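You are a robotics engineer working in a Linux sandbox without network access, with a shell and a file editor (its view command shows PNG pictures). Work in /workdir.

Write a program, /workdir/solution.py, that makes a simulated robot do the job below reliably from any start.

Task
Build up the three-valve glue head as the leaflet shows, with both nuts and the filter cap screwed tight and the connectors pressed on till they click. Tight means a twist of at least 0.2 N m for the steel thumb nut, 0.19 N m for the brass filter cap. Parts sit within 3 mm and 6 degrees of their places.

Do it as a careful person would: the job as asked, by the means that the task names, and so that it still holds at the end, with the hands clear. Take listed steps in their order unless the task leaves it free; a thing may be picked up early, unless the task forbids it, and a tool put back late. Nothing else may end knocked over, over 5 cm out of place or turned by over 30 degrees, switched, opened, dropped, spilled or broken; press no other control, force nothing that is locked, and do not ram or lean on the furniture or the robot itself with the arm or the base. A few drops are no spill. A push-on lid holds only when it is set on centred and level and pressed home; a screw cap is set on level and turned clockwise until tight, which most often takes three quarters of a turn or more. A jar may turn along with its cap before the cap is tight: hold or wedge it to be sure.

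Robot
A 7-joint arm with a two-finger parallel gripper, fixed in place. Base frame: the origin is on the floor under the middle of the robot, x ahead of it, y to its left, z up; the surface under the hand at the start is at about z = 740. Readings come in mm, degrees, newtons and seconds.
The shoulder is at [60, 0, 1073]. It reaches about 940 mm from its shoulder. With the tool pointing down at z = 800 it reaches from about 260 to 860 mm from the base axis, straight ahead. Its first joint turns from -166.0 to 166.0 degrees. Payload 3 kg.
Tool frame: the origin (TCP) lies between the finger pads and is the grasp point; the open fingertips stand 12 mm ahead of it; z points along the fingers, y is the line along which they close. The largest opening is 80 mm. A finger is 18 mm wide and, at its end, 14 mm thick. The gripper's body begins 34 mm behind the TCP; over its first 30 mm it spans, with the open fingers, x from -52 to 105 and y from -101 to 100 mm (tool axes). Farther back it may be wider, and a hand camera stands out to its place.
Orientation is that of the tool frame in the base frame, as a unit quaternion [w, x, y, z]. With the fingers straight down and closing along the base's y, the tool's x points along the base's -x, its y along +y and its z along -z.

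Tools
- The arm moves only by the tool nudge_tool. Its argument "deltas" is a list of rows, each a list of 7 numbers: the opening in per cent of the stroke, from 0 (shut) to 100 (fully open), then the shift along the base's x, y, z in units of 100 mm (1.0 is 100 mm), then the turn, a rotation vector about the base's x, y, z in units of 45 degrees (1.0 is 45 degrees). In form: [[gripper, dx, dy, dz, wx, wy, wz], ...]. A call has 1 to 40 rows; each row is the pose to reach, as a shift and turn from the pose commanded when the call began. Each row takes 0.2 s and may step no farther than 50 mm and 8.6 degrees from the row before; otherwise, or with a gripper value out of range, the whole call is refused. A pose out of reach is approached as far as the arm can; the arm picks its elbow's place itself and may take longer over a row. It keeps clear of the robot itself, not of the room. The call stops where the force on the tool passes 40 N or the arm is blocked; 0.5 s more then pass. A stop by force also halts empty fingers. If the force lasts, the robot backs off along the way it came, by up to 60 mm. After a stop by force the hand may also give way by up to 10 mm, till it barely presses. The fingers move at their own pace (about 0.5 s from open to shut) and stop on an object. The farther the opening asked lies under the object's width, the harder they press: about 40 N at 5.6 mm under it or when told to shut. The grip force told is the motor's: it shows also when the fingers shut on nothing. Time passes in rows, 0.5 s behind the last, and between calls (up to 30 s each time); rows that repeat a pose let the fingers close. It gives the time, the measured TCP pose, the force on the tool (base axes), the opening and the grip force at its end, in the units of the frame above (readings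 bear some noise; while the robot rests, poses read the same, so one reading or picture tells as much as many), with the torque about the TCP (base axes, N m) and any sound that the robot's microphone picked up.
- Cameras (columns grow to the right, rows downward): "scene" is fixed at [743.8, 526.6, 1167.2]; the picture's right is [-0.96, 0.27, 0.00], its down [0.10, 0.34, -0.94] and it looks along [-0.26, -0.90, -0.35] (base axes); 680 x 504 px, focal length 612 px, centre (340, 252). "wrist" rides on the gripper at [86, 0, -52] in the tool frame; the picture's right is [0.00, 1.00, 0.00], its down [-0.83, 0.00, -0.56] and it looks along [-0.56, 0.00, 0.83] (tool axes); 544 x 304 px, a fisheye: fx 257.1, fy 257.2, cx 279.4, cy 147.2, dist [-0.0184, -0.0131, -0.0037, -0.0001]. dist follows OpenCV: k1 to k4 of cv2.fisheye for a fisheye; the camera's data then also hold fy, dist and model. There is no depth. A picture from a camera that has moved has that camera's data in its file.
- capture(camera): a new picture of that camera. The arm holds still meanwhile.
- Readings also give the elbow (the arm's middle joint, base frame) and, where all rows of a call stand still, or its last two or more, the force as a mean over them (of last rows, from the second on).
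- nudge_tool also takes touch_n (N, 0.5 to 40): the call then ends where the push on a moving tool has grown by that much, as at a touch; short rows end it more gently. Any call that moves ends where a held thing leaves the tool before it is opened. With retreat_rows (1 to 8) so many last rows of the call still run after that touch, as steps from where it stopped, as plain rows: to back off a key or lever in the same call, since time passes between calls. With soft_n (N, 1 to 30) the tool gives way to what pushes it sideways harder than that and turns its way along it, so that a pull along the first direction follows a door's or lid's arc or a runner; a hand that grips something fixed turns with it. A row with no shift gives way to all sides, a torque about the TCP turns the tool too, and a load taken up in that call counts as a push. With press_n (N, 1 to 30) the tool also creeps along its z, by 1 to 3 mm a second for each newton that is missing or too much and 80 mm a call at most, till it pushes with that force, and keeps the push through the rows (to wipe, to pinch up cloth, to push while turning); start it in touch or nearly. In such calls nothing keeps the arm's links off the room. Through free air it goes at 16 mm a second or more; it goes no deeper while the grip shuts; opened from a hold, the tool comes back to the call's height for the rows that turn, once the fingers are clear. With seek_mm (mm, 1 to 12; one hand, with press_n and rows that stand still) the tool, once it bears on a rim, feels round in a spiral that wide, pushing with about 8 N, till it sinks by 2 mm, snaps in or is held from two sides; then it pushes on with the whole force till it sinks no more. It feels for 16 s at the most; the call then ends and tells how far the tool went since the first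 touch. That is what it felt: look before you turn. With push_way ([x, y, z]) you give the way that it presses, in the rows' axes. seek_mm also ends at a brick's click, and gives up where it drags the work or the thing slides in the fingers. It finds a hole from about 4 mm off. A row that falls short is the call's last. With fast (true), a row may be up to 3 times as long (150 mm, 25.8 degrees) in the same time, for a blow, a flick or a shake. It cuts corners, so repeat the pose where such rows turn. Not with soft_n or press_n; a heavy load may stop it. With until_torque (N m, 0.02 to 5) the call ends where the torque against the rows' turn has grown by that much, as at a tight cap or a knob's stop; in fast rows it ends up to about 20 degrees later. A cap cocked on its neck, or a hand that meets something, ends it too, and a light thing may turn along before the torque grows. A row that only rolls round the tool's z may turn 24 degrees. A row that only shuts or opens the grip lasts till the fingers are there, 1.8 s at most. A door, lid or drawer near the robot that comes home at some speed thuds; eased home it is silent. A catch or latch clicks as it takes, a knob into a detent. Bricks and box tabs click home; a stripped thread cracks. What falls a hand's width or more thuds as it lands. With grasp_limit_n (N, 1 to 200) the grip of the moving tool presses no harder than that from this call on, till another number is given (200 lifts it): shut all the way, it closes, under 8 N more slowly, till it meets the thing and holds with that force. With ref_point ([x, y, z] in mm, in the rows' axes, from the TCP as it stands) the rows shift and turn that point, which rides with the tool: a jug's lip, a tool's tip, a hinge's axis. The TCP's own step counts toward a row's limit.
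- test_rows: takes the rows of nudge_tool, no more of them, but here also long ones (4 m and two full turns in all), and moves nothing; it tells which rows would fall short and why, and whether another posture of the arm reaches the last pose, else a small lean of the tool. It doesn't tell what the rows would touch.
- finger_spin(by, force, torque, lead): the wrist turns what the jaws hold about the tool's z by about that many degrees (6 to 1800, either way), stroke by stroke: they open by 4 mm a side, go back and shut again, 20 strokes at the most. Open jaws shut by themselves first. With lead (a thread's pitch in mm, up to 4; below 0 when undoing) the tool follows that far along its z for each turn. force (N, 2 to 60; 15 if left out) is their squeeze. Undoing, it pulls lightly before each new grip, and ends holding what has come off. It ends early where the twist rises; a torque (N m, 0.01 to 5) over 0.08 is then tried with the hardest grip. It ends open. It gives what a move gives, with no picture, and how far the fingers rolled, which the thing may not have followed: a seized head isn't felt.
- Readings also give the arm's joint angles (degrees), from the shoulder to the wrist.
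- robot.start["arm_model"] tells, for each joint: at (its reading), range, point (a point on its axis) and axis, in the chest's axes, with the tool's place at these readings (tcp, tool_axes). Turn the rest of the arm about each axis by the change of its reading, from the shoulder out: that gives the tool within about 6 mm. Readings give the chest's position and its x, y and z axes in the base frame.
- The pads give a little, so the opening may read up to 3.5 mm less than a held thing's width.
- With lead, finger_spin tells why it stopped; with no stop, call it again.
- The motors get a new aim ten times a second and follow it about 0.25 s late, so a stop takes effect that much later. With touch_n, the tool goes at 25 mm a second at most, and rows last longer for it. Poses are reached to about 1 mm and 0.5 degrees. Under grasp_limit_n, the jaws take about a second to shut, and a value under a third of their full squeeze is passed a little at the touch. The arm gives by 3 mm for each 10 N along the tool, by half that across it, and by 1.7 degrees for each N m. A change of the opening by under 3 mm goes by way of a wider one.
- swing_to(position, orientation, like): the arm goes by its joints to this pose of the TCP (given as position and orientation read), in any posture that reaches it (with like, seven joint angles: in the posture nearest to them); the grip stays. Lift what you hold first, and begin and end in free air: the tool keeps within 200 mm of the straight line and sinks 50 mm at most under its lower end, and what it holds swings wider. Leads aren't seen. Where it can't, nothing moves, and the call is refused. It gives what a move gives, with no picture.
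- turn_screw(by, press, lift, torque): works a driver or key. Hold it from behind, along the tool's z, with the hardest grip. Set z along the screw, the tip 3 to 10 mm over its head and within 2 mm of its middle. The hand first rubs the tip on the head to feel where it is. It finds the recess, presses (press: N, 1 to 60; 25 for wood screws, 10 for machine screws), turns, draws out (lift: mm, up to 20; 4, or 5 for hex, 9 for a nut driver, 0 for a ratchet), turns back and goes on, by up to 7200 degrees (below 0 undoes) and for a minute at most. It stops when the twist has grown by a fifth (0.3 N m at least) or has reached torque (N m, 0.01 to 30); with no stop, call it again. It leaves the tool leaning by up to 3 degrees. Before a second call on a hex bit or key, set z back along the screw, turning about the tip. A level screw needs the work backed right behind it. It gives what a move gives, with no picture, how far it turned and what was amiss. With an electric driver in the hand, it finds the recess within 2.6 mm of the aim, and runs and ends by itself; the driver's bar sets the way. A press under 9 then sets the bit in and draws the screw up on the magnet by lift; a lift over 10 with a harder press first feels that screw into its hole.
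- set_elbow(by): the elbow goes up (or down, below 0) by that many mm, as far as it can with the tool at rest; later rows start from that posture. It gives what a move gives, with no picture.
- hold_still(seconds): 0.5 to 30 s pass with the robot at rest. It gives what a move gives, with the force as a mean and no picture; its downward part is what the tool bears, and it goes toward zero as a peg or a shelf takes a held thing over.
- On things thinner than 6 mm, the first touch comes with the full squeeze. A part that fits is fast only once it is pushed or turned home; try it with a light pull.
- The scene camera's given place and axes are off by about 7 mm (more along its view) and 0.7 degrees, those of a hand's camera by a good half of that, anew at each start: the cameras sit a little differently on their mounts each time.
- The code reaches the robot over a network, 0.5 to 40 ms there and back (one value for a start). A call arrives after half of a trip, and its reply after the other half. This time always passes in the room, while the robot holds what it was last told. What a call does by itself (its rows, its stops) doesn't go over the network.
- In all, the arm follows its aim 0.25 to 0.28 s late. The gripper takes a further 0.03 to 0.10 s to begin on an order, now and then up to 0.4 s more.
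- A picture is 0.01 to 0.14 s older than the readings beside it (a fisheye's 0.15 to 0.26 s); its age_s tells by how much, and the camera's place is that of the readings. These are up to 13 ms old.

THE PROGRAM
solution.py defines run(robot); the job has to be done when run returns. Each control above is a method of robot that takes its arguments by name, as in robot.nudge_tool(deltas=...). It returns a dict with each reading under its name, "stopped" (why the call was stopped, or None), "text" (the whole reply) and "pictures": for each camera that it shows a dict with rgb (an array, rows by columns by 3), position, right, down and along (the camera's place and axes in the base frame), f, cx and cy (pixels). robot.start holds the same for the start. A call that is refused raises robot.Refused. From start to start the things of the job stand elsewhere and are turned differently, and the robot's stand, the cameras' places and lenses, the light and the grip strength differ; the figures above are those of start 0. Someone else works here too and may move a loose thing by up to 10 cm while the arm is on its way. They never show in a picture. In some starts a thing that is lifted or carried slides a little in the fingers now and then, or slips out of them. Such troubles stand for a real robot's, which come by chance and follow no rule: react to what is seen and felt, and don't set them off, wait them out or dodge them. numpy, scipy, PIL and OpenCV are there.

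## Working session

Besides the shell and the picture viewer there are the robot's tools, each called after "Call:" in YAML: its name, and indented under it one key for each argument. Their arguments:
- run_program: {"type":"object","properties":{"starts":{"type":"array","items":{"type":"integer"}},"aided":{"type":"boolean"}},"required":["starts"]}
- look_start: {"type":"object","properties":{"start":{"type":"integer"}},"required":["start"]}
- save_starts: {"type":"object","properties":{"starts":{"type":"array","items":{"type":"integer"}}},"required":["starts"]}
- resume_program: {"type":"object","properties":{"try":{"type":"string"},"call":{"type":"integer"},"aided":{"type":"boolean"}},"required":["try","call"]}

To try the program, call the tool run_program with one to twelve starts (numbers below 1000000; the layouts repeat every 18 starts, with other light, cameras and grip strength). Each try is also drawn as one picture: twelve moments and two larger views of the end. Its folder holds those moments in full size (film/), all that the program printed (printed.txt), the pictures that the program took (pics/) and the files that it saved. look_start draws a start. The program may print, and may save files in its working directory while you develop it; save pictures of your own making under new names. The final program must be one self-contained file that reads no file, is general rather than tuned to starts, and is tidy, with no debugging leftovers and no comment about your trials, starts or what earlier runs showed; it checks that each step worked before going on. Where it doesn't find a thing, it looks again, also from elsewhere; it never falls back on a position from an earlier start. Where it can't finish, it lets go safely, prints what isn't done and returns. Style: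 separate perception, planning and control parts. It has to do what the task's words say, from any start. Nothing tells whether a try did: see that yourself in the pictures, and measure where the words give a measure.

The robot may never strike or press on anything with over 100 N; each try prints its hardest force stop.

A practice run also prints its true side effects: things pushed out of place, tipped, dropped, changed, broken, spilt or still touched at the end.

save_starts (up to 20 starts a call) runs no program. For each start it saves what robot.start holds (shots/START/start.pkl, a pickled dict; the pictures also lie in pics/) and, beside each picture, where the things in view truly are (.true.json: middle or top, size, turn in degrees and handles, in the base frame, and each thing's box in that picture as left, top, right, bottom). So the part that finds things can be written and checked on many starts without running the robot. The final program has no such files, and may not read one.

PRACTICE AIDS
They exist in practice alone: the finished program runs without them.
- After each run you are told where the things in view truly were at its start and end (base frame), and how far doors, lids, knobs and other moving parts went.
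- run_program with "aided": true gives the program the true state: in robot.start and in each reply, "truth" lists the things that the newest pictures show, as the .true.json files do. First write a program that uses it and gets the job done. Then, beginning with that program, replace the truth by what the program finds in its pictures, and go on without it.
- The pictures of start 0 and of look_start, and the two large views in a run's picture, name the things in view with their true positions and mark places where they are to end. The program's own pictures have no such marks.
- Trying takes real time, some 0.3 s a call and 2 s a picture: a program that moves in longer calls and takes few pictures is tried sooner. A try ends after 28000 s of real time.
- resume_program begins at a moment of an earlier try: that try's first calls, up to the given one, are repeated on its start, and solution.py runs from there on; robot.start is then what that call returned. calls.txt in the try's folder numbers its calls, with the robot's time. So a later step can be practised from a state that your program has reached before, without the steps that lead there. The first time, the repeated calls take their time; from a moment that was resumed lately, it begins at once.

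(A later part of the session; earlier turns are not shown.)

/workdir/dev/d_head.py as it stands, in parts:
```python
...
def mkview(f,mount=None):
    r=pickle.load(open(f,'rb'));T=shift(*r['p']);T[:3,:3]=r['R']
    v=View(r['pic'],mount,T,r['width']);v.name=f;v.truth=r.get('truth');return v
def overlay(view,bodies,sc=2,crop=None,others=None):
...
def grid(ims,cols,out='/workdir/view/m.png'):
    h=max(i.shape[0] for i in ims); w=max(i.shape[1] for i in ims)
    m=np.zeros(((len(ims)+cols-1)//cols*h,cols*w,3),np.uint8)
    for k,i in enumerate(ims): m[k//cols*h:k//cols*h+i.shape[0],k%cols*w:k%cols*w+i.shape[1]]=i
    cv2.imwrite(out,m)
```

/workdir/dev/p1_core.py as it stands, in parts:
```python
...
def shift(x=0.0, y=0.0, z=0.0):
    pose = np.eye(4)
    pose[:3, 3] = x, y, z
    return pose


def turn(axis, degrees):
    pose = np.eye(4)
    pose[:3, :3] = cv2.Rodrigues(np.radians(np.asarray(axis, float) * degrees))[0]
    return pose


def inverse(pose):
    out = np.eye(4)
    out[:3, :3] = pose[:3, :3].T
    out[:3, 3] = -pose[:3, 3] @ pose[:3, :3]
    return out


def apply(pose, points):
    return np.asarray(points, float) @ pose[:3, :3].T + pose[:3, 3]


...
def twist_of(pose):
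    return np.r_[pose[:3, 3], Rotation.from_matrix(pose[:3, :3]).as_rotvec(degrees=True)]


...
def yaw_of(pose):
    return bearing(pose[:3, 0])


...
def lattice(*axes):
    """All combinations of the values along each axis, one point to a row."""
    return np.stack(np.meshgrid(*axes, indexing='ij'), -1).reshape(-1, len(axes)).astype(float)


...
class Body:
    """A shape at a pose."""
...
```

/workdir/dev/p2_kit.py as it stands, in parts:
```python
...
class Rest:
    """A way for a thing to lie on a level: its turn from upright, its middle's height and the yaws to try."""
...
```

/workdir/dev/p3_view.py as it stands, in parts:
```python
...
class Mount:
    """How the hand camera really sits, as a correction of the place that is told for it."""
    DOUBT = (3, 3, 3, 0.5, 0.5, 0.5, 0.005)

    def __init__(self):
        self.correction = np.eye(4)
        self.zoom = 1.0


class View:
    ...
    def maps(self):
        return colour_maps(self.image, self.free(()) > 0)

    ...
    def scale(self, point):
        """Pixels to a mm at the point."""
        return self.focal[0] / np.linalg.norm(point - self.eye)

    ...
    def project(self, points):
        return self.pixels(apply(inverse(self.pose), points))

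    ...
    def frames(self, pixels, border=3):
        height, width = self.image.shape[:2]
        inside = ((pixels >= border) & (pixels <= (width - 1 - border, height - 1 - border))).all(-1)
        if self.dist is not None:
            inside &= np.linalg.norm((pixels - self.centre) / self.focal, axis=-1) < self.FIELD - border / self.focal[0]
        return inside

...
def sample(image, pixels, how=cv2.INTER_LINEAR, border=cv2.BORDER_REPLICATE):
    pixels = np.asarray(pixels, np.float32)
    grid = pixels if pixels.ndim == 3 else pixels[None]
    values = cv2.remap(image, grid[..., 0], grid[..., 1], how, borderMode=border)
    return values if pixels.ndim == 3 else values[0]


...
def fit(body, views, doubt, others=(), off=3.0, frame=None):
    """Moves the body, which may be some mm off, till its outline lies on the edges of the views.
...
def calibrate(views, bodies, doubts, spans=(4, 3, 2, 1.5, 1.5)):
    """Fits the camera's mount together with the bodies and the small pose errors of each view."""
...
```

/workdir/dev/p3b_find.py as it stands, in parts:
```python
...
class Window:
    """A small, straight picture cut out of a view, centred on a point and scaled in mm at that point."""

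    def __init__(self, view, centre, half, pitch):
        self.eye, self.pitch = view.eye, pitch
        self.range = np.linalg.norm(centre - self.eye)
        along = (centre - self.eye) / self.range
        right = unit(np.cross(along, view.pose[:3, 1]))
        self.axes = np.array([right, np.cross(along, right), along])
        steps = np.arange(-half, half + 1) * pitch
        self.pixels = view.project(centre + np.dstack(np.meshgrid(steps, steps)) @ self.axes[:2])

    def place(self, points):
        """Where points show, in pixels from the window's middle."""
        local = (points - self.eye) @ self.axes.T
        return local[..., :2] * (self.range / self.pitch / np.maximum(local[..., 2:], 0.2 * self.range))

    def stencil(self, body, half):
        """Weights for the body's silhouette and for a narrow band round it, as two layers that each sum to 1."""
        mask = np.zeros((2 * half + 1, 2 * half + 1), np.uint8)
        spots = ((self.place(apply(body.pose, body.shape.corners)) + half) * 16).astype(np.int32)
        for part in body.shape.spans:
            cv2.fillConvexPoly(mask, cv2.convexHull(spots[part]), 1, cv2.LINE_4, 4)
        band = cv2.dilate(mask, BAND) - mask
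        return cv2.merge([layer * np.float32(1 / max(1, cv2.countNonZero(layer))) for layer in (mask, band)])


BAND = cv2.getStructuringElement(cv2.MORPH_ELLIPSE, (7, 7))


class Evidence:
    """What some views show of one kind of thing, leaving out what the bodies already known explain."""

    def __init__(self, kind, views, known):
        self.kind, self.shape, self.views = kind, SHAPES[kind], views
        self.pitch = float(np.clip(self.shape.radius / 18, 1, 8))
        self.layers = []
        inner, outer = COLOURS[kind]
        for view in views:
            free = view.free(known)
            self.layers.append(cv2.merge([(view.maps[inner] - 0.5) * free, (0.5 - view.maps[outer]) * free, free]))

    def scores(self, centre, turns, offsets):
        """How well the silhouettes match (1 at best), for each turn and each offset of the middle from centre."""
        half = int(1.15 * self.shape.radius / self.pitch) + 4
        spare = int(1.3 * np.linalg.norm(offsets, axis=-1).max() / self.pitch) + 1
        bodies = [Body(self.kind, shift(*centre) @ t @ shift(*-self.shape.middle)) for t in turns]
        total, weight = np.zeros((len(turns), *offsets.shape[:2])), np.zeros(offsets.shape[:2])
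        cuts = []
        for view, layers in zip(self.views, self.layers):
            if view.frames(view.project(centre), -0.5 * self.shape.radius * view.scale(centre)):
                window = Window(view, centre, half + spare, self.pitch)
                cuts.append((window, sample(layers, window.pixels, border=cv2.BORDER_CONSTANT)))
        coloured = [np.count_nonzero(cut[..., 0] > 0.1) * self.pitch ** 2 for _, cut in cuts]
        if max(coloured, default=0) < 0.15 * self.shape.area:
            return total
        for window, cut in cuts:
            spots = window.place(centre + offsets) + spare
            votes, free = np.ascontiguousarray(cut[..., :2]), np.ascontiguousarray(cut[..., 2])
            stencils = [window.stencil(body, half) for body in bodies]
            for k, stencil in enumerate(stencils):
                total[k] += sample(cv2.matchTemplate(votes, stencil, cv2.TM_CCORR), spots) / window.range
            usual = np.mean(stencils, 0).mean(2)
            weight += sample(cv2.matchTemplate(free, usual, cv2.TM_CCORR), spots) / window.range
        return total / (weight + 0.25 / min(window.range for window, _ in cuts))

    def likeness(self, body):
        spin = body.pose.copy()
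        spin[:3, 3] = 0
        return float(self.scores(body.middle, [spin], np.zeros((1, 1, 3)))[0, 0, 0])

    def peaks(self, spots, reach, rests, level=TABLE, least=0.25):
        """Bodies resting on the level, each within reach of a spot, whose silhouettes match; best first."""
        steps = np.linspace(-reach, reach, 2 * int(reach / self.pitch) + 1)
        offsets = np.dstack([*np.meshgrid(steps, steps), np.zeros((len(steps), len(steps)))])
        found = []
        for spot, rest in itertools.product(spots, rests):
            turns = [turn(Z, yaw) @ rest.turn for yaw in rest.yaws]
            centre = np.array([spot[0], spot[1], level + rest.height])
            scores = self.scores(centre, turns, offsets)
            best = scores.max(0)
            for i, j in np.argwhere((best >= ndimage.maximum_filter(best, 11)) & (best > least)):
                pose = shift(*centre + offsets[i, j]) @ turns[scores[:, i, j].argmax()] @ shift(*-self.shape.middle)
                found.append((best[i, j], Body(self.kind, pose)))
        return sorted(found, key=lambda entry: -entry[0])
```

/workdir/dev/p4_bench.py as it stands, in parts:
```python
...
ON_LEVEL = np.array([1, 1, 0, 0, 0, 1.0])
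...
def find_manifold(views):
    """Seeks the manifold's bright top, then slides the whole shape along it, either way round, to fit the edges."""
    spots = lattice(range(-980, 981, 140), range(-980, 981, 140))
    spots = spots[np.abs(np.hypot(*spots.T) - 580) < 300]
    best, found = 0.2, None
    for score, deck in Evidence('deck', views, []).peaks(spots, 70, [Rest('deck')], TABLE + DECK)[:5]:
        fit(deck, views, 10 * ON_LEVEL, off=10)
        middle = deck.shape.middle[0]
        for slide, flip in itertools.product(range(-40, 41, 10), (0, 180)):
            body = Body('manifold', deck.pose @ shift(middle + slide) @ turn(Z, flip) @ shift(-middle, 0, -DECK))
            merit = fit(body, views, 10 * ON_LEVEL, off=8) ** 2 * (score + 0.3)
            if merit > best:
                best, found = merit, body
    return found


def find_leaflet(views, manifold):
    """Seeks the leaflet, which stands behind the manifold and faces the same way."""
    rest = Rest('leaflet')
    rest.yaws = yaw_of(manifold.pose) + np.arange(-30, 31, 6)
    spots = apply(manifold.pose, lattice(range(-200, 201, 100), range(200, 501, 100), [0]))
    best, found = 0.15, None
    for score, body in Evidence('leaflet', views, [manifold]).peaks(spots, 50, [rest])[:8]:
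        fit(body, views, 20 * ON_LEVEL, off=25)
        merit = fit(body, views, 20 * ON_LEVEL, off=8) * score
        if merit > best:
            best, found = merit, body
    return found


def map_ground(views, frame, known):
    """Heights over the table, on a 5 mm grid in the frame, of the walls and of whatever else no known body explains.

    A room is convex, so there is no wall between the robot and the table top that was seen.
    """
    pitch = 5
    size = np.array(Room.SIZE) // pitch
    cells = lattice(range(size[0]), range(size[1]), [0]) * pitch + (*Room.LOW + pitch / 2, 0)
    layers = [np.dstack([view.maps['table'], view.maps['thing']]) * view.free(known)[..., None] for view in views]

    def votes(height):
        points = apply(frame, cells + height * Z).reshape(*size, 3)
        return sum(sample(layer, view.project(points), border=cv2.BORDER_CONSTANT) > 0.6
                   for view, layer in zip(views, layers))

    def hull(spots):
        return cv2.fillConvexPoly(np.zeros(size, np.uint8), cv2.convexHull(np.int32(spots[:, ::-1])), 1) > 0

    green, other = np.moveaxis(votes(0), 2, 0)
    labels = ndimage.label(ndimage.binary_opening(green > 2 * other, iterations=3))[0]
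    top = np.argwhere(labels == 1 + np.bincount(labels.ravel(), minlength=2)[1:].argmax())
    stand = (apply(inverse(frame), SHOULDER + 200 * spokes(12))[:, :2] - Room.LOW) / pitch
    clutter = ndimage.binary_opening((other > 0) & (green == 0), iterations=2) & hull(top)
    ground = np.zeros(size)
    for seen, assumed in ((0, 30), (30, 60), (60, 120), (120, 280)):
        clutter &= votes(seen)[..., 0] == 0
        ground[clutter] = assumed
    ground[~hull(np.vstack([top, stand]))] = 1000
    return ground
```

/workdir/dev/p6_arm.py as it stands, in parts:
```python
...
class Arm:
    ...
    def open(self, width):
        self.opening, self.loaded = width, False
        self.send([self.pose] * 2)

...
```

View /workdir/view/m.png

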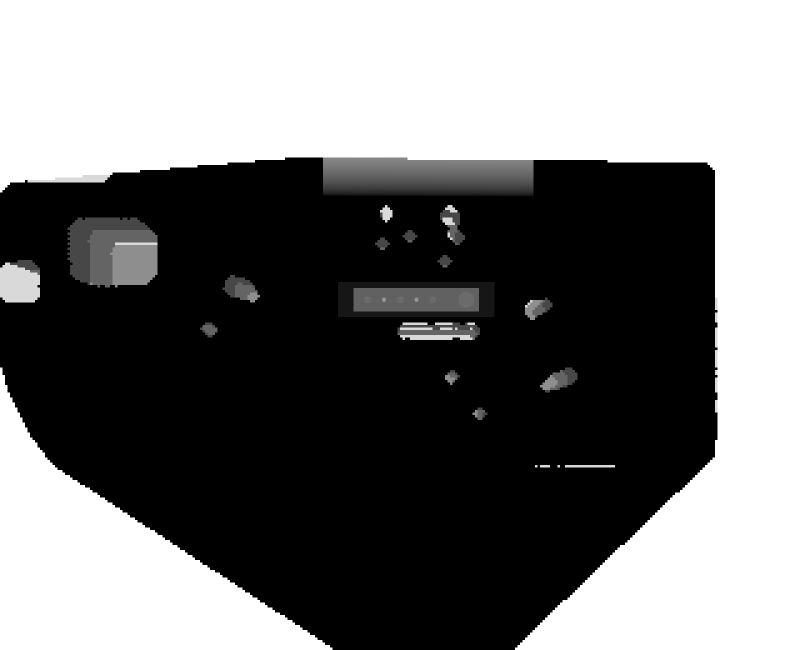

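```bash
cd /workdir/dev; python - <<'E'
s=open('p4_bench.py').read()
s=s.replace("""    clutter = ndimage.binary_opening((other > 0) & (green == 0), iterations=2) & hull(top)
    ground = np.zeros(size)
    for seen, assumed in ((0, 30), (30, 60), (60, 120), (120, 280)):
        clutter &= votes(seen)[..., 0] == 0
""","""    clutter = (other > 0) & hull(top)
    ground = np.zeros(size)
    for seen, assumed, breadth in ((0, 30, 2), (30, 60, 2), (60, 120, 5), (120, 280, 7)):
        clutter = ndimage.binary_opening(clutter & (votes(seen)[..., 0] == 0), iterations=breadth)
""")
open('p4_bench.py','w').write(s)
E
```

```text
(no output)
```

Call:
run_program:
  starts: [24,25,26,27]
  aided: true

```text
start 24: the program ran to its end; ended at 46 s after 33 calls; force stops 0; side effects: none; picture: runs/019_start24/film.png
truly, at the start (base frame, mm): small blue seal middle [477.0, 323.0, 744.0], turned -19.0 degrees; plunger needle middle [737.0, 389.0, 769.0], turned -99.0 degrees; core tube middle [424.0, 55.0, 766.0], turned 25.0 degrees; black valve coil middle [467.0, -380.0, 757.0], turned 128.0 degrees; small blue seal middle [439.0, 135.0, 744.0], turned -52.0 degrees; plunger needle middle [729.0, 345.0, 769.0], turned -99.0 degrees; core tube middle [642.0, 249.0, 766.0], turned 162.0 degrees; black valve coil middle [693.0, -237.0, 757.0], turned 0.0 degrees; small blue seal middle [595.0, 357.0, 744.0], turned -38.0 degrees; plunger needle middle [722.0, 301.0, 769.0], turned -99.0 degrees; core tube middle [792.0, 299.0, 766.0], turned -110.0 degrees; black valve coil middle [553.0, -124.0, 757.0], turned -85.0 degrees; red clamp bar middle [742.0, 135.0, 745.0], turned -86.0 degrees; short filter screen middle [490.0, 97.0, 763.0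], turned -155.0 degrees; grey connector middle [708.0, -39.0, 752.0], turned 104.0 degrees; grey connector middle [464.0, -150.0, 752.0], turned -51.0 degrees
truly, at the end (base frame, mm): small blue seal middle [477.0, 323.0, 744.0], turned -19.0 degrees; plunger needle middle [737.0, 389.0, 769.0], turned -99.0 degrees; core tube middle [424.0, 55.0, 766.0], turned 25.0 degrees; black valve coil middle [467.0, -380.0, 757.0], turned 128.0 degrees; small blue seal middle [439.0, 135.0, 744.0], turned -52.0 degrees; plunger needle middle [729.0, 345.0, 769.0], turned -99.0 degrees; core tube middle [642.0, 249.0, 766.0], turned 162.0 degrees; black valve coil middle [693.0, -237.0, 757.0], turned 0.0 degrees; small blue seal middle [595.0, 357.0, 744.0], turned -38.0 degrees; plunger needle middle [722.0, 301.0, 769.0], turned -99.0 degrees; core tube middle [792.0, 299.0, 766.0], turned -110.0 degrees; black valve coil middle [553.0, -124.0, 757.0], turned -85.0 degrees; red clamp bar middle [742.0, 135.0, 745.0], turned -86.0 degrees; short filter screen middle [490.0, 97.0, 763.0], turned -155.0 degrees; grey connector middle [708.0, -39.0, 752.0], turned 104.0 degrees; grey connector middle [464.0, -150.0, 752.0], turned -51.0 degrees
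1.5344672263064913 [587.18 112.41 740.  ] -90.19820849721945 [137.02 234.05   1.15  -0.    -0.     4.36] 14.934103727340698
39.1549756526947

start 25: the program ran to its end; ended at 47 s after 33 calls; force stops 0; side effects: none; picture: runs/019_start25/film.png
truly, at the start (base frame, mm): small blue seal middle [503.0, 70.0, 744.0], turned 107.0 degrees; plunger needle middle [563.0, 399.0, 769.0], turned -67.0 degrees; core tube middle [765.0, 407.0, 766.0], turned -110.0 degrees; black valve coil middle [470.0, -88.0, 757.0], turned -121.0 degrees; small blue seal middle [704.0, 112.0, 744.0], turned -47.0 degrees; plunger needle middle [580.0, 357.0, 769.0], turned -67.0 degrees; core tube middle [417.0, 107.0, 766.0], turned -2.0 degrees; black valve coil middle [605.0, -371.0, 757.0], turned -57.0 degrees; small blue seal middle [488.0, 265.0, 744.0], turned 15.0 degrees; plunger needle middle [598.0, 316.0, 769.0], turned -67.0 degrees; core tube middle [604.0, 496.0, 766.0], turned 147.0 degrees; black valve coil middle [723.0, -25.0, 757.0], turned 162.0 degrees; red clamp bar middle [449.0, 5.0, 745.0], turned -10.0 degrees; short filter screen middle [653.0, 134.0, 763.0], turned -171.0 degrees; grey connector middle [644.0, -115.0, 752.0], turned -91.0 degrees; grey connector middle [679.0, -256.0, 752.0], turned 133.0 degrees
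truly, at the end (base frame, mm): small blue seal middle [503.0, 70.0, 744.0], turned 107.0 degrees; plunger needle middle [563.0, 399.0, 769.0], turned -67.0 degrees; core tube middle [765.0, 407.0, 766.0], turned -110.0 degrees; black valve coil middle [470.0, -88.0, 757.0], turned -121.0 degrees; small blue seal middle [704.0, 112.0, 744.0], turned -47.0 degrees; plunger needle middle [580.0, 357.0, 769.0], turned -67.0 degrees; core tube middle [417.0, 107.0, 766.0], turned -2.0 degrees; black valve coil middle [605.0, -371.0, 757.0], turned -57.0 degrees; small blue seal middle [488.0, 265.0, 744.0], turned 15.0 degrees; plunger needle middle [598.0, 316.0, 769.0], turned -67.0 degrees; core tube middle [604.0, 496.0, 766.0], turned 147.0 degrees; black valve coil middle [723.0, -25.0, 757.0], turned 162.0 degrees; red clamp bar middle [449.0, 5.0, 745.0], turned -10.0 degrees; short filter screen middle [653.0, 134.0, 763.0], turned -171.0 degrees; grey connector middle [644.0, -115.0, 752.0], turned -91.0 degrees; grey connector middle [679.0, -256.0, 752.0], turned 133.0 degrees
-8.616531307029865 [587.65 109.67 740.  ] -89.57144727145148 [ 42.48 194.22   1.15  -0.     0.    -0.19] 15.207956552505493
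39.51893758773804

start 26: the program ran to its end; ended at 46 s after 33 calls; force stops 0; side effects: none; picture: runs/019_start26/film.png
truly, at the start (base frame, mm): small blue seal middle [516.0, -94.0, 744.0], turned -5.0 degrees; plunger needle middle [644.0, 252.0, 769.0], turned -101.0 degrees; core tube middle [879.0, 229.0, 766.0], turned -170.0 degrees; black valve coil middle [488.0, -255.0, 757.0], turned 62.0 degrees; small blue seal middle [557.0, 155.0, 744.0], turned 113.0 degrees; plunger needle middle [636.0, 208.0, 769.0], turned -101.0 degrees; core tube middle [762.0, -10.0, 766.0], turned 33.0 degrees; black valve coil middle [774.0, -326.0, 757.0], turned -77.0 degrees; small blue seal middle [441.0, 236.0, 744.0], turned 116.0 degrees; plunger needle middle [627.0, 164.0, 769.0], turned -101.0 degrees; core tube middle [356.0, 47.0, 766.0], turned -2.0 degrees; black valve coil middle [572.0, -386.0, 757.0], turned 144.0 degrees; red clamp bar middle [722.0, 113.0, 745.0], turned -92.0 degrees; short filter screen middle [561.0, -280.0, 763.0], turned 25.0 degrees; grey connector middle [638.0, -416.0, 752.0], turned -63.0 degrees; grey connector middle [827.0, -390.0, 752.0], turned -92.0 degrees
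truly, at the end (base frame, mm): small blue seal middle [516.0, -94.0, 744.0], turned -5.0 degrees; plunger needle middle [644.0, 252.0, 769.0], turned -101.0 degrees; core tube middle [879.0, 229.0, 766.0], turned -170.0 degrees; black valve coil middle [488.0, -255.0, 757.0], turned 62.0 degrees; small blue seal middle [557.0, 155.0, 744.0], turned 113.0 degrees; plunger needle middle [636.0, 208.0, 769.0], turned -101.0 degrees; core tube middle [762.0, -10.0, 766.0], turned 33.0 degrees; black valve coil middle [774.0, -326.0, 757.0], turned -77.0 degrees; small blue seal middle [441.0, 236.0, 744.0], turned 116.0 degrees; plunger needle middle [627.0, 164.0, 769.0], turned -101.0 degrees; core tube middle [356.0, 47.0, 766.0], turned -2.0 degrees; black valve coil middle [572.0, -386.0, 757.0], turned 144.0 degrees; red clamp bar middle [722.0, 113.0, 745.0], turned -92.0 degrees; short filter screen middle [561.0, -280.0, 763.0], turned 25.0 degrees; grey connector middle [638.0, -416.0, 752.0], turned -63.0 degrees; grey connector middle [827.0, -390.0, 752.0], turned -92.0 degrees
-12.434934565858368 [586.43 -43.79 740.  ] -90.14840718103655 [-16.49 229.26   1.15  -0.    -0.     0.48] 14.35468864440918
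37.09164619445801

start 27: the program ran to its end; ended at 47 s after 33 calls; force stops 0; side effects: none; picture: runs/019_start27/film.png
truly, at the start (base frame, mm): small blue seal middle [426.0, 292.0, 744.0], turned 148.0 degrees; plunger needle middle [588.0, 329.0, 769.0], turned -82.0 degrees; core tube middle [663.0, 78.0, 766.0], turned -101.0 degrees; black valve coil middle [378.0, -81.0, 757.0], turned -129.0 degrees; small blue seal middle [695.0, 373.0, 744.0], turned -151.0 degrees; plunger needle middle [594.0, 284.0, 769.0], turned -82.0 degrees; core tube middle [485.0, 209.0, 766.0], turned -103.0 degrees; black valve coil middle [475.0, -138.0, 757.0], turned -90.0 degrees; small blue seal middle [445.0, 54.0, 744.0], turned 180.0 degrees; plunger needle middle [601.0, 240.0, 769.0], turned -82.0 degrees; core tube middle [703.0, 294.0, 766.0], turned 77.0 degrees; black valve coil middle [605.0, -230.0, 757.0], turned 69.0 degrees; red clamp bar middle [710.0, -108.0, 745.0], turned 83.0 degrees; short filter screen middle [542.0, -46.0, 763.0], turned 160.0 degrees; grey connector middle [656.0, -95.0, 752.0], turned 90.0 degrees; grey connector middle [417.0, -264.0, 752.0], turned -55.0 degrees
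truly, at the end (base frame, mm): small blue seal middle [426.0, 292.0, 744.0], turned 148.0 degrees; plunger needle middle [588.0, 329.0, 769.0], turned -82.0 degrees; core tube middle [663.0, 78.0, 766.0], turned -101.0 degrees; black valve coil middle [378.0, -81.0, 757.0], turned -129.0 degrees; small blue seal middle [695.0, 373.0, 744.0], turned -151.0 degrees; plunger needle middle [594.0, 284.0, 769.0], turned -82.0 degrees; core tube middle [485.0, 209.0, 766.0], turned -103.0 degrees; black valve coil middle [475.0, -138.0, 757.0], turned -90.0 degrees; small blue seal middle [445.0, 54.0, 744.0], turned 180.0 degrees; plunger needle middle [601.0, 240.0, 769.0], turned -82.0 degrees; core tube middle [703.0, 294.0, 766.0], turned 77.0 degrees; black valve coil middle [605.0, -230.0, 757.0], turned 69.0 degrees; red clamp bar middle [710.0, -108.0, 745.0], turned 83.0 degrees; short filter screen middle [542.0, -46.0, 763.0], turned 160.0 degrees; grey connector middle [656.0, -95.0, 752.0], turned 90.0 degrees; grey connector middle [417.0, -264.0, 752.0], turned -55.0 degrees
-9.683017004336032 [579.83   4.58 740.  ] -90.01150766426389 [103.29 189.53   1.15   0.    -0.     5.2 ] 15.424239158630371
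38.26950550079346
```

```bash
cd /workdir/dev; cat > t5.py <<'E'
exec(open('d_head.py').read())
def load(d):
    m=Mount();g=lambda p:[mkview(f,m) for f in sorted(glob.glob(f'../runs/{d}/{p}?.pkl'))]
    return m,g('o'),g('s'),g('c')
if __name__=='__main__':
  out={}
  for d in sys.argv[1:]:
    m,O,S,C=load(d);t=time.time()
    man=find_manifold(O);leaf=find_leaflet(O,man)
    fit(man,C+S,5*ON_LEVEL,off=8)
    sh=calibrate(C+S,[man],[(10,10,0,0,0,3)],spans=(6,4,3,2,1.5,1.5))
    print(d,len(S),len(C),'%.2f'%sh,man.place,round(yaw_of(man.pose),2),twist_of(m.correction),round(m.zoom,4),'wobble',np.std([twist_of(v.wobble) for v in C],0),round(time.time()-t,1))
    print('  leaflet',fit(leaf,O+S,20*ON_LEVEL,[man],off=8),twist_of(inverse(man.pose)@leaf.pose))
    pickle.dump((man.pose,leaf.pose,m.correction,m.zoom),open(f'../runs/{d}/cal.pkl','wb'))
  grid([overlay(v,[man,leaf],1) for v in (O+S+C)[::2][:1]+[O[1],S[1],S[3],S[5],S[7],C[0],C[2],C[4]]],3)
E
python t5.py 019_start24 019_start25 019_start26 019_start27
```

```text
019_start24 8 6 0.80 [589.5  111.76 740.  ] -89.99 [ 0.47 -1.68  3.43 -0.39 -0.16 -0.12] 1.0002 wobble [0.05 0.02 0.02 0.   0.01 0.01] 7.2
  leaflet 0.6252793956828808 [138.28 234.6    1.15  -0.    -0.     4.24]
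019_start25 8 6 0.80 [589.02 111.92 740.  ] -90.0 [ 1.61  1.29 -0.45  0.31 -0.03  0.4 ] 0.9986 wobble [0.04 0.03 0.02 0.01 0.01 0.01] 7.7
  leaflet 0.5825060368991993 [ 42.16 191.54   1.15   0.     0.    -0.25]
019_start26 8 6 0.60 [588.97 -40.08 740.  ] -90.2 [ 2.23  2.53 -2.06  0.24  0.19  0.08] 1.0027 wobble [0.19 0.25 0.04 0.07 0.05 0.01] 7.9
  leaflet 0.568452350077595 [-16.51 228.41   1.15  -0.    -0.     0.38]
019_start27 8 6 0.48 [583.59   5.13 740.  ] -90.53 [-0.95  0.18 -4.07 -0.04  0.33  0.64] 1.0143 wobble [0.2  0.23 0.07 0.07 0.06 0.01] 7.7
  leaflet 0.5659654683719425 [102.27 189.97   1.15   0.    -0.     5.18]
```

View /workdir/view/m.png

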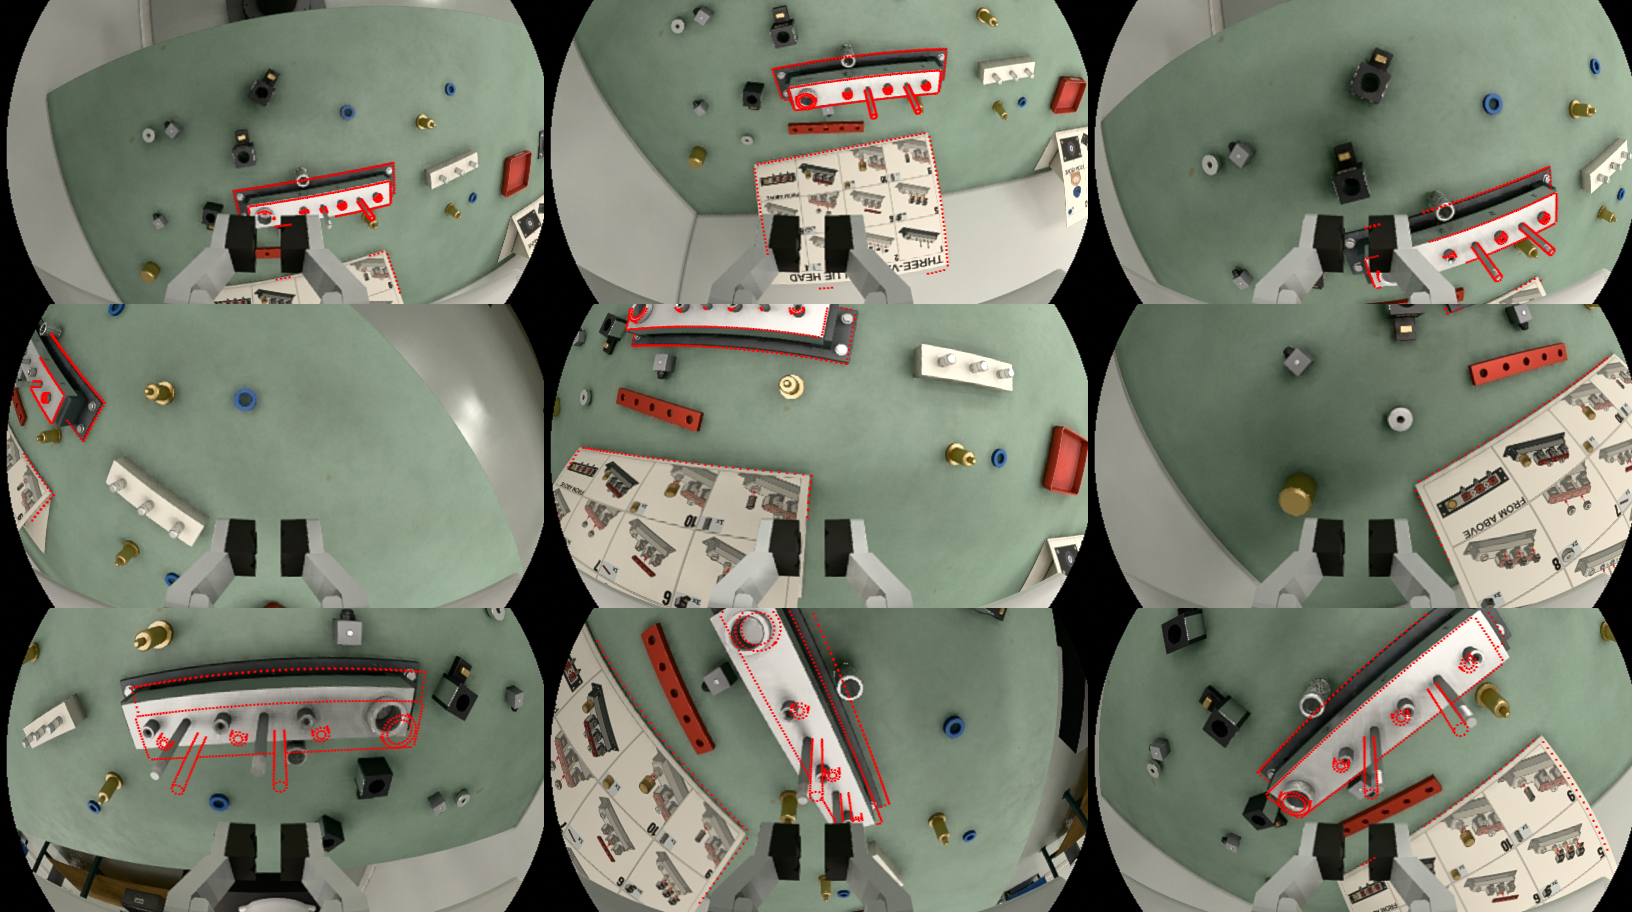

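```bash
cd /workdir/dev; python - <<'E'
s=open('p4_bench.py').read()
s=s.replace('''def find_leaflet(''','''def align_camera(close, wide, manifold):
    """Learns how the camera sits, and the manifold's exact place, from close views all round it and wider ones.

    Gives the share of the manifold's outline that then lies on edges in the close views.
    """
    usable = []
    for view in close:
        trials = [Body('manifold', shift(*offset) @ manifold.pose) for offset in lattice(*[range(-18, 19, 9)] * 2, [0])]
        shares = [fit(body, [view], (8, 8, 4, 0.5, 0.5, 1.5), off=6) for body in trials]
        best = trials[int(np.argmax(shares))]
        if fit(best, [view], (8, 8, 4, 0.5, 0.5, 1.5)) > 0.45:
            view.wobble = inverse(view.pose) @ manifold.pose @ inverse(best.pose) @ view.pose
            usable.append(view)
    if len(usable) < 3:
        return 0.0
    calibrate(usable, [manifold], [15 * ON_LEVEL], spans=(2, 4, 3, 2))
    calibrate(usable + wide, [manifold], [15 * ON_LEVEL], spans=(3, 2, 1.5))
    return fit(manifold, usable, 0 * ON_LEVEL, off=0)


def find_leaflet(''')
open('p4_bench.py','w').write(s)
s=open('t5.py').read()
s=s.replace("""    fit(man,C+S,5*ON_LEVEL,off=8)
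    sh=calibrate(C+S,[man],[(10,10,0,0,0,3)],spans=(6,4,3,2,1.5,1.5))
""","    sh=align_camera(C,S,man)\n")
open('t5.py','w').write(s)
E
sed -i 's/0.5, 0.5, 0.5, 0.005)/0.5, 0.5, 0.5, 0.003)/' p3_view.py
python t5.py 019_start24 019_start25 019_start26 019_start27
cat > t6.py <<'E'
exec(open('t5.py').read().split("if __name__")[0])
NAMES=dict(seal='seal',plunger='plunger',tube='tube',coil='coil',bar='bar',nut='nut',connector='connector',filter='screen',cap='cap',rack='rack')
def truths(views):
    out=[]
    for v in views:
        for t in v.truth or []:
            if not any(t['name']==o['name'] and np.linalg.norm(np.subtract(t['centre'],o['centre']))<5 for o in out): out.append(t)
    return out
def calibrated(d):
    m,O,S,C=load(d);mp,lp,m.correction,m.zoom=pickle.load(open(f'../runs/{d}/cal.pkl','rb'))
    return m,O,S,C,Body('manifold',mp),Body('leaflet',lp)
if __name__=='__main__':
  for d in sys.argv[1:]:
    m,O,S,C,man,leaf=calibrated(d);T=truths(O+S+C);V=S+C
    print(d,len(T),sorted(set(t['name'] for t in T)) if d==sys.argv[1] else '')
    spots=apply(man.pose,lattice(range(-480,481,60),range(-300,301,60),[0]))
    for kind in ('rack','bar','cap','tube','seal','coil','nut','connector','filter'):
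        t0=time.time();e=Evidence(kind,V,[man,leaf]);res=[]
        for s,b in e.peaks(spots,30,[Rest(kind)])[:40]:
            if any(np.linalg.norm(b.middle-o.middle)<12 for _,o in res): continue
            sh=fit(b,V,5*ON_LEVEL,[man,leaf],off=4)
            near=min(T,key=lambda t:np.linalg.norm((t['centre']-b.middle)[:2]));dd=np.linalg.norm((near['centre']-b.middle)[:2])
            ok=NAMES[kind] in near['name'] and dd<6
            res.append(('%s%.2f/%.2f/%.2f%s'%('*' if ok else '',s,e.likeness(b),sh,'(%.1f)'%dd if ok else '['+near['name'].split()[-1][:4]+']' if dd<25 else '[-]'),b))
            if len(res)>=6: break
        print(' ',kind,round(time.time()-t0,1),' '.join(r[0] for r in res))
E
python t6.py 019_start24 019_start27
```

```text
019_start24 8 6 0.78 [589.5  111.76 740.  ] -89.99 [ 0.47 -1.67  3.42 -0.38 -0.16 -0.12] 1.0002 wobble [0.05 0.02 0.02 0.   0.01 0.01] 10.1
  leaflet 0.6270184415720178 [138.24 234.59   1.15  -0.    -0.     4.24]
019_start25 8 6 0.78 [589.02 111.92 740.  ] -90.0 [ 1.61  1.33 -0.49  0.32 -0.03  0.4 ] 0.9988 wobble [0.05 0.03 0.02 0.01 0.01 0.01] 12.0
  leaflet 0.585386074617867 [ 42.16 191.53   1.15   0.    -0.    -0.25]
019_start26 8 6 0.77 [589.62 -37.98 740.  ] -89.97 [ 4.12  1.89 -0.82  0.07  0.23 -0.1 ] 0.9997 wobble [0.02 0.03 0.03 0.01 0.01 0.01] 14.7
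  leaflet 0.5532537547381096 [ -8.72 228.99   1.15  -0.    -0.     0.09]
019_start27 8 6 0.78 [589.1   11.74 740.  ] -89.96 [ 4.16  4.32  2.22 -0.28  0.47  0.02] 0.9997 wobble [0.06 0.03 0.03 0.01 0.01 0.01] 14.4
  leaflet 0.5170794879577068 [110.63 189.65   1.15   0.     0.     5.77]
019_start24 16 ['black valve coil', 'core tube', 'grey connector', 'plunger needle', 'red clamp bar', 'short filter screen', 'small blue seal']
  rack 43.8 1.20/0.63/0.28[-] 1.14/0.66/0.21[-] 1.10/0.44/0.45[-] 1.04/0.58/0.35[-] 1.03/0.59/0.22[-] 0.99/0.54/0.30[-]
  bar 43.4 1.11/0.63/0.55[-] 1.06/0.00/0.00[-] 1.05/0.60/0.58[-] 1.03/0.62/0.67[-] 0.98/0.00/0.58[-] *0.73/0.74/0.89(0.4)
  cap 3.0 0.83/0.89/0.72[-] 0.71/0.00/0.46[-] 0.63/0.00/0.23[-] 0.62/0.00/0.27[-] 0.62/0.00/0.43[-] 0.62/0.00/0.23[-]
  tube 3.5 *0.81/0.86/0.77(0.5) *0.80/0.85/0.80(1.0) *0.79/0.84/0.77(1.1) 0.68/0.00/0.40[-] 0.63/0.00/0.25[-] 0.62/0.00/0.24[-]
  seal 2.7 *0.72/0.72/0.89(0.6) *0.68/0.71/0.89(0.8) 0.67/0.00/0.46[-] 0.64/0.00/0.36[-] *0.63/0.71/0.88(0.1) 0.54/0.00/0.28[-]
  coil 49.2 1.24/0.59/0.32[-] 1.19/0.00/0.19[-] 1.17/0.00/0.45[-] 1.14/0.00/0.17[-] 1.13/0.00/0.24[-] 1.12/0.00/0.20[-]
  nut 5.3 0.59/0.60/0.82[-] 0.57/0.57/0.78[-] 0.57/0.00/0.47[-] 0.57/0.00/0.43[-] 0.57/0.00/0.45[-] 0.56/0.00/0.23[-]
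  connector 71.3 1.28/0.63/0.31[-] 1.24/0.00/0.35[-] 1.20/0.00/0.43[-] 1.18/0.00/0.25[-] 1.16/0.00/0.28[-] 1.12/0.00/0.24[-]
  filter 4.2 0.63/0.00/0.24[-] 0.62/0.00/0.20[-] 0.62/0.00/0.20[-] 0.61/0.00/0.23[-] 0.60/0.00/0.19[-] 0.59/0.00/0.23[-]
019_start27 17 
  rack 36.0 1.22/0.67/0.29[-] 1.07/0.43/0.31[-] 1.06/0.00/0.22[-] 1.01/0.56/0.26[-] 0.95/0.58/0.26[-] 0.82/0.56/0.28[-]
  bar 42.9 1.07/0.48/0.00[-] 1.07/0.58/0.71[-] 1.06/0.56/0.43[-] 0.99/0.44/0.34[-] 0.96/0.50/0.30[-] 0.91/0.56/0.52[-]
  cap 2.9 0.78/0.81/0.70[-] 0.67/0.00/0.38[-] 0.62/0.00/0.22[-] 0.62/0.00/0.25[-] 0.61/0.00/0.20[-] 0.60/0.00/0.26[-]
  tube 3.3 *0.79/0.81/0.78(1.3) *0.77/0.82/0.81(1.1) *0.75/0.80/0.80(1.4) 0.66/0.00/0.40[-] 0.63/0.00/0.24[-] 0.63/0.00/0.26[-]
  seal 2.9 *0.70/0.70/0.83(0.6) *0.68/0.71/0.87(1.1) *0.68/0.69/0.85(1.2) 0.34/0.00/0.30[-] 0.26/0.00/0.17[-] 0.26/0.00/0.17[-]
  coil 49.2 1.23/0.70/0.39[-] 1.21/0.00/0.23[-] 1.21/0.62/0.27[-] 1.19/0.66/0.26[-] 1.18/0.66/0.30[-] 1.18/0.66/0.22[-]
  nut 5.3 0.63/0.00/0.37[-] 0.61/0.00/0.41[-] 0.61/0.00/0.48[-] 0.61/0.00/0.41[-] 0.59/0.00/0.36[-] 0.59/0.00/0.47[-]
  connector 65.4 1.30/0.00/0.41[-] 1.30/0.00/0.41[-] 1.28/0.00/0.38[-] 1.25/0.64/0.38[-] 1.21/0.00/0.39[-] 1.18/0.00/0.32[-]
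  filter 4.5 0.63/0.00/0.32[-] 0.61/0.00/0.21[-] 0.60/0.00/0.27[-] 0.60/0.60/0.37[-] 0.60/0.00/0.15[-] 0.60/0.00/0.40[-]
```

```bash
cd /workdir/dev; python - <<'E'
s=open('p3b_find.py').read()
a=s.index("class Evidence:")
s=s[:a]+'''class Evidence:
    """What some views show of one kind of thing, leaving out what the bodies already known explain."""

    def __init__(self, kind, views, known):
        self.kind, self.shape, self.views = kind, SHAPES[kind], views
        self.pitch = float(np.clip(self.shape.radius / 18, 1, 6))
        self.reach = max(12.0, 0.4 * self.shape.radius)
        self.layers = []
        inner, outer = COLOURS[kind]
        for view in views:
            free = view.free(known)
            self.layers.append(cv2.merge([view.maps[inner] * free, -view.maps[outer] * free, free]))

    def hints(self, frame, half_x, half_y, height):
        """Spots in a rectangle round the frame's origin where the views agree on a patch of the thing's colour."""
        breadth = self.shape.sizes[1]
        pitch = breadth / 6
        xs, ys = np.arange(-half_x, half_x, pitch), np.arange(-half_y, half_y, pitch)
        points = apply(frame, lattice(xs, ys, [0])).reshape(len(xs), len(ys), 3) * (1, 1, 0) + height * Z
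        votes = sum(sample(layers, view.project(points), border=cv2.BORDER_CONSTANT)
                    for view, layers in zip(self.views, self.layers))
        near, far = (cv2.GaussianBlur(votes, (0, 0), spread) for spread in (1.5, 6))
        hope = near[..., 0] / (near[..., 2] + 0.3) - far[..., 0] / (far[..., 2] + 0.3)
        points, hope, spots = points[hope > 0.15], hope[hope > 0.15], []
        while len(hope) and len(spots) < 40:
            spots.append(points[hope.argmax()])
            apart = np.linalg.norm(points - spots[-1], axis=1) > 1.3 * self.reach
            points, hope = points[apart], hope[apart]
        return spots

    def scores(self, centre, turns, offsets):
        """How well the silhouettes match (1 at best), for each turn and each offset of the middle from centre."""
        half = int(1.15 * self.shape.radius / self.pitch) + 4
        spare = int(1.3 * np.linalg.norm(offsets, axis=-1).max() / self.pitch) + 1
        cuts = []
        for view, layers in zip(self.views, self.layers):
            if view.frames(view.project(centre), -0.5 * self.shape.radius * view.scale(centre)):
                window = Window(view, centre, half + spare, self.pitch)
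                cut = sample(layers, window.pixels, border=cv2.BORDER_CONSTANT)
                cuts.append((cut[..., 2].mean() ** 2 / window.range, window, cut))
        cuts = sorted(cuts, key=lambda entry: -entry[0])[:4]
        bodies = [Body(self.kind, shift(*centre) @ t @ shift(*-self.shape.middle)) for t in turns]
        total, weight = np.zeros((2, len(turns), *offsets.shape[:2]))
        for _, window, cut in cuts:
            spots = window.place(centre + offsets) + spare
            votes, free = np.ascontiguousarray(cut[..., :2]), np.ascontiguousarray(cut[..., 2])
            for k, body in enumerate(bodies):
                inside, band = window.stencil(body, half)
                total[k] += sample(cv2.matchTemplate(votes, cv2.merge([inside, band]), cv2.TM_CCORR), spots)
                weight[k] += sample(cv2.matchTemplate(free, inside, cv2.TM_CCORR), spots)
        return total / np.maximum(weight, 0.8 + 0.4 * (len(cuts) > 1))

    def likeness(self, body):
        return float(self.scores(body.middle, [shift(*-body.place) @ body.pose], np.zeros((1, 1, 3)))[0, 0, 0])

    def matches(self, spots, rests, level=TABLE):
        """For each spot and rest, the body on the level nearby whose silhouettes match best, with its score."""
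        steps = np.linspace(-self.reach, self.reach, 2 * int(self.reach / self.pitch) + 1)
        offsets = lattice(steps, steps, [0]).reshape(len(steps), len(steps), 3)
        found = []
        for spot, rest in itertools.product(spots, rests):
            turns = [turn(Z, yaw) @ rest.turn for yaw in rest.yaws]
            centre = np.array([spot[0], spot[1], level + rest.height])
            scores = self.scores(centre, turns, offsets)
            k, i, j = np.unravel_index(scores.argmax(), scores.shape)
            if scores[k, i, j] > 0.25:
                pose = shift(*centre + offsets[i, j]) @ turns[k] @ shift(*-self.shape.middle)
                found.append((scores[k, i, j], Body(self.kind, pose)))
        return sorted(found, key=lambda entry: -entry[0])
'''
s=s.replace("""        return cv2.merge([layer * np.float32(1 / max(1, cv2.countNonZero(layer))) for layer in (mask, band)])
""","""        return [layer * np.float32(1 / max(1, cv2.countNonZero(layer))) for layer in (mask, band)]
""").replace("as two layers that each sum to 1","each summing to 1")
s=s.replace("""

BAND = cv2.getStructuringElement(cv2.MORPH_ELLIPSE, (7, 7))
""","").replace("cv2.dilate(mask, BAND)","cv2.dilate(mask, self.BAND)").replace('''scaled in mm at that point."""
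''','''scaled in mm at that point."""
    BAND = cv2.getStructuringElement(cv2.MORPH_ELLIPSE, (7, 7))
''')
open('p3b_find.py','w').write(s)
s=open('p4_bench.py').read()
s=s.replace("""    spots = lattice(range(-980, 981, 140), range(-980, 981, 140))
    spots = spots[np.abs(np.hypot(*spots.T) - 580) < 300]
    best, found = 0.2, None
    for score, deck in Evidence('deck', views, []).peaks(spots, 70, [Rest('deck')], TABLE + DECK)[:5]:
""","""    evidence = Evidence('deck', views, [])
    spots = [p for p in evidence.hints(np.eye(4), 900, 900, TABLE + DECK) if 300 < np.hypot(*p[:2]) < 850]
    best, found = 0.2, None
    for score, deck in evidence.matches(spots, [Rest('deck')], TABLE + DECK)[:4]:
""")
s=s.replace("""lattice(range(-200, 201, 100), range(200, 501, 100), [0]))""","""lattice(range(-240, 241, 120), range(220, 461, 120), [0]))""")
s=s.replace(".peaks(spots, 50, [rest])[:8]",".matches(spots, [rest])[:6]")
open('p4_bench.py','w').write(s)
s=open('t6.py').read()
s=s.replace("for s,b in e.peaks(spots,30,[Rest(kind)])[:40]:","rest=Rest(kind);hs=e.hints(man.pose,520,330,TABLE+rest.height)\n        for s,b in e.matches(hs,[rest]):").replace("print(' ',kind,","print(' ',kind,len(hs),").replace("V=S+C","V=S+C[::2]")
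open('t6.py','w').write(s)
E
python t6.py 019_start24 019_start27;python t5.py 019_start25
```

```text
019_start24 16 ['black valve coil', 'core tube', 'grey connector', 'plunger needle', 'red clamp bar', 'short filter screen', 'small blue seal']
  rack 20 3.6 0.71/0.73/0.82[need] 0.58/0.64/0.35[-] 0.57/0.58/0.60[need] 0.56/0.60/0.59[need] 0.50/0.49/0.30[-] 0.46/0.50/0.29[-]
  bar 7 1.6 *0.77/0.78/0.89(0.6) 0.55/0.59/0.68[-] 0.53/0.55/0.66[-] 0.39/0.30/0.29[-] 0.33/0.30/0.22[-]
  cap 26 0.5 0.90/0.92/0.73[-] 0.48/0.46/0.16[tube] 0.45/0.44/0.13[tube] 0.44/0.42/0.13[tube] 0.43/0.41/0.14[tube] 0.40/0.39/0.17[tube]
  tube 31 0.6 *0.87/0.89/0.78(0.5) *0.85/0.89/0.80(1.0) *0.85/0.87/0.75(1.1) 0.38/0.38/0.17[-] 0.35/0.30/0.23[-] 0.33/0.33/0.22[-]
  seal 9 0.2 *0.75/0.77/0.89(0.7) *0.72/0.74/0.89(0.8) *0.71/0.72/0.89(0.1)
  coil 40 5.4 0.80/0.80/0.25[-] *0.77/0.75/0.79(0.3) *0.70/0.72/0.76(1.1) 0.66/0.66/0.23[bar] *0.66/0.67/0.72(0.7) 0.65/0.65/0.24[-]
  nut 40 0.5 0.67/0.67/0.86[-] 0.61/0.59/0.78[-] 0.50/0.49/0.33[conn] 0.50/0.50/0.49[-] 0.47/0.48/0.33[conn] 0.40/0.31/0.45[-]
  connector 40 6.1 *0.80/0.81/0.75(0.6) 0.79/0.82/0.71[-] *0.76/0.80/0.79(0.9) 0.62/0.61/0.32[-] 0.50/0.49/0.31[-] 0.47/0.47/0.33[-]
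  filter 40 0.6 0.77/0.82/0.28[-] 0.49/0.50/0.49[coil] 0.49/0.48/0.26[-] 0.46/0.41/0.32[coil] 0.46/0.46/0.22[conn] 0.44/0.48/0.27[conn]
019_start27 17 
  rack 26 4.4 0.73/0.69/0.33[-] 0.68/0.70/0.59[need] 0.59/0.59/0.49[need] 0.55/0.59/0.51[need] 0.44/0.61/0.28[-] 0.42/0.42/0.28[-]
  bar 7 1.5 *0.75/0.77/0.89(1.1) 0.57/0.58/0.58[-] 0.54/0.56/0.66[-] 0.37/0.36/0.19[-] 0.36/0.35/0.21[-]
  cap 27 0.4 0.90/0.92/0.69[-] 0.43/0.41/0.14[tube] 0.43/0.41/0.19[tube] 0.41/0.39/0.16[tube] 0.40/0.36/0.08[tube] 0.37/0.35/0.13[tube]
  tube 32 0.5 *0.85/0.86/0.77(1.3) *0.84/0.86/0.80(1.0) *0.78/0.79/0.80(1.5) 0.40/0.38/0.19[-] 0.34/0.34/0.18[-] 0.29/0.30/0.13[-]
  seal 8 0.2 *0.73/0.73/0.86(1.0) *0.72/0.73/0.87(1.1) *0.72/0.73/0.83(0.6)
  coil 40 5.2 0.96/0.94/0.30[-] 0.91/0.91/0.11[-] 0.89/0.91/0.13[-] *0.73/0.73/0.75(1.4) *0.71/0.70/0.72(1.0) *0.71/0.69/0.75(0.7)
  nut 40 0.5 0.60/0.58/0.83[-] 0.56/0.57/0.80[-] 0.55/0.56/0.32[conn] 0.50/0.49/0.31[conn] 0.48/0.47/0.35[conn] 0.40/0.37/0.25[-]
  connector 40 6.1 *0.79/0.81/0.78(1.3) *0.76/0.74/0.77(1.0) *0.74/0.75/0.72(0.7) 0.58/0.58/0.34[-] 0.51/0.49/0.33[-] 0.46/0.46/0.22[-]
  filter 40 0.5 *0.53/0.48/0.70(1.0) 0.52/0.55/0.28[conn] 0.46/0.47/0.22[conn] 0.45/0.46/0.25[conn] 0.40/0.41/0.20[-] 0.40/0.36/0.26[coil]
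019_start25 8 6 0.79 [589.02 111.92 740.  ] -90.01 [ 1.61  1.33 -0.49  0.32 -0.03  0.4 ] 0.9988 wobble [0.05 0.03 0.02 0.01 0.01 0.01] 9.5
  leaflet 0.18824040845793868 [ 88.57 110.97   1.15   0.    -0.     5.92]
```

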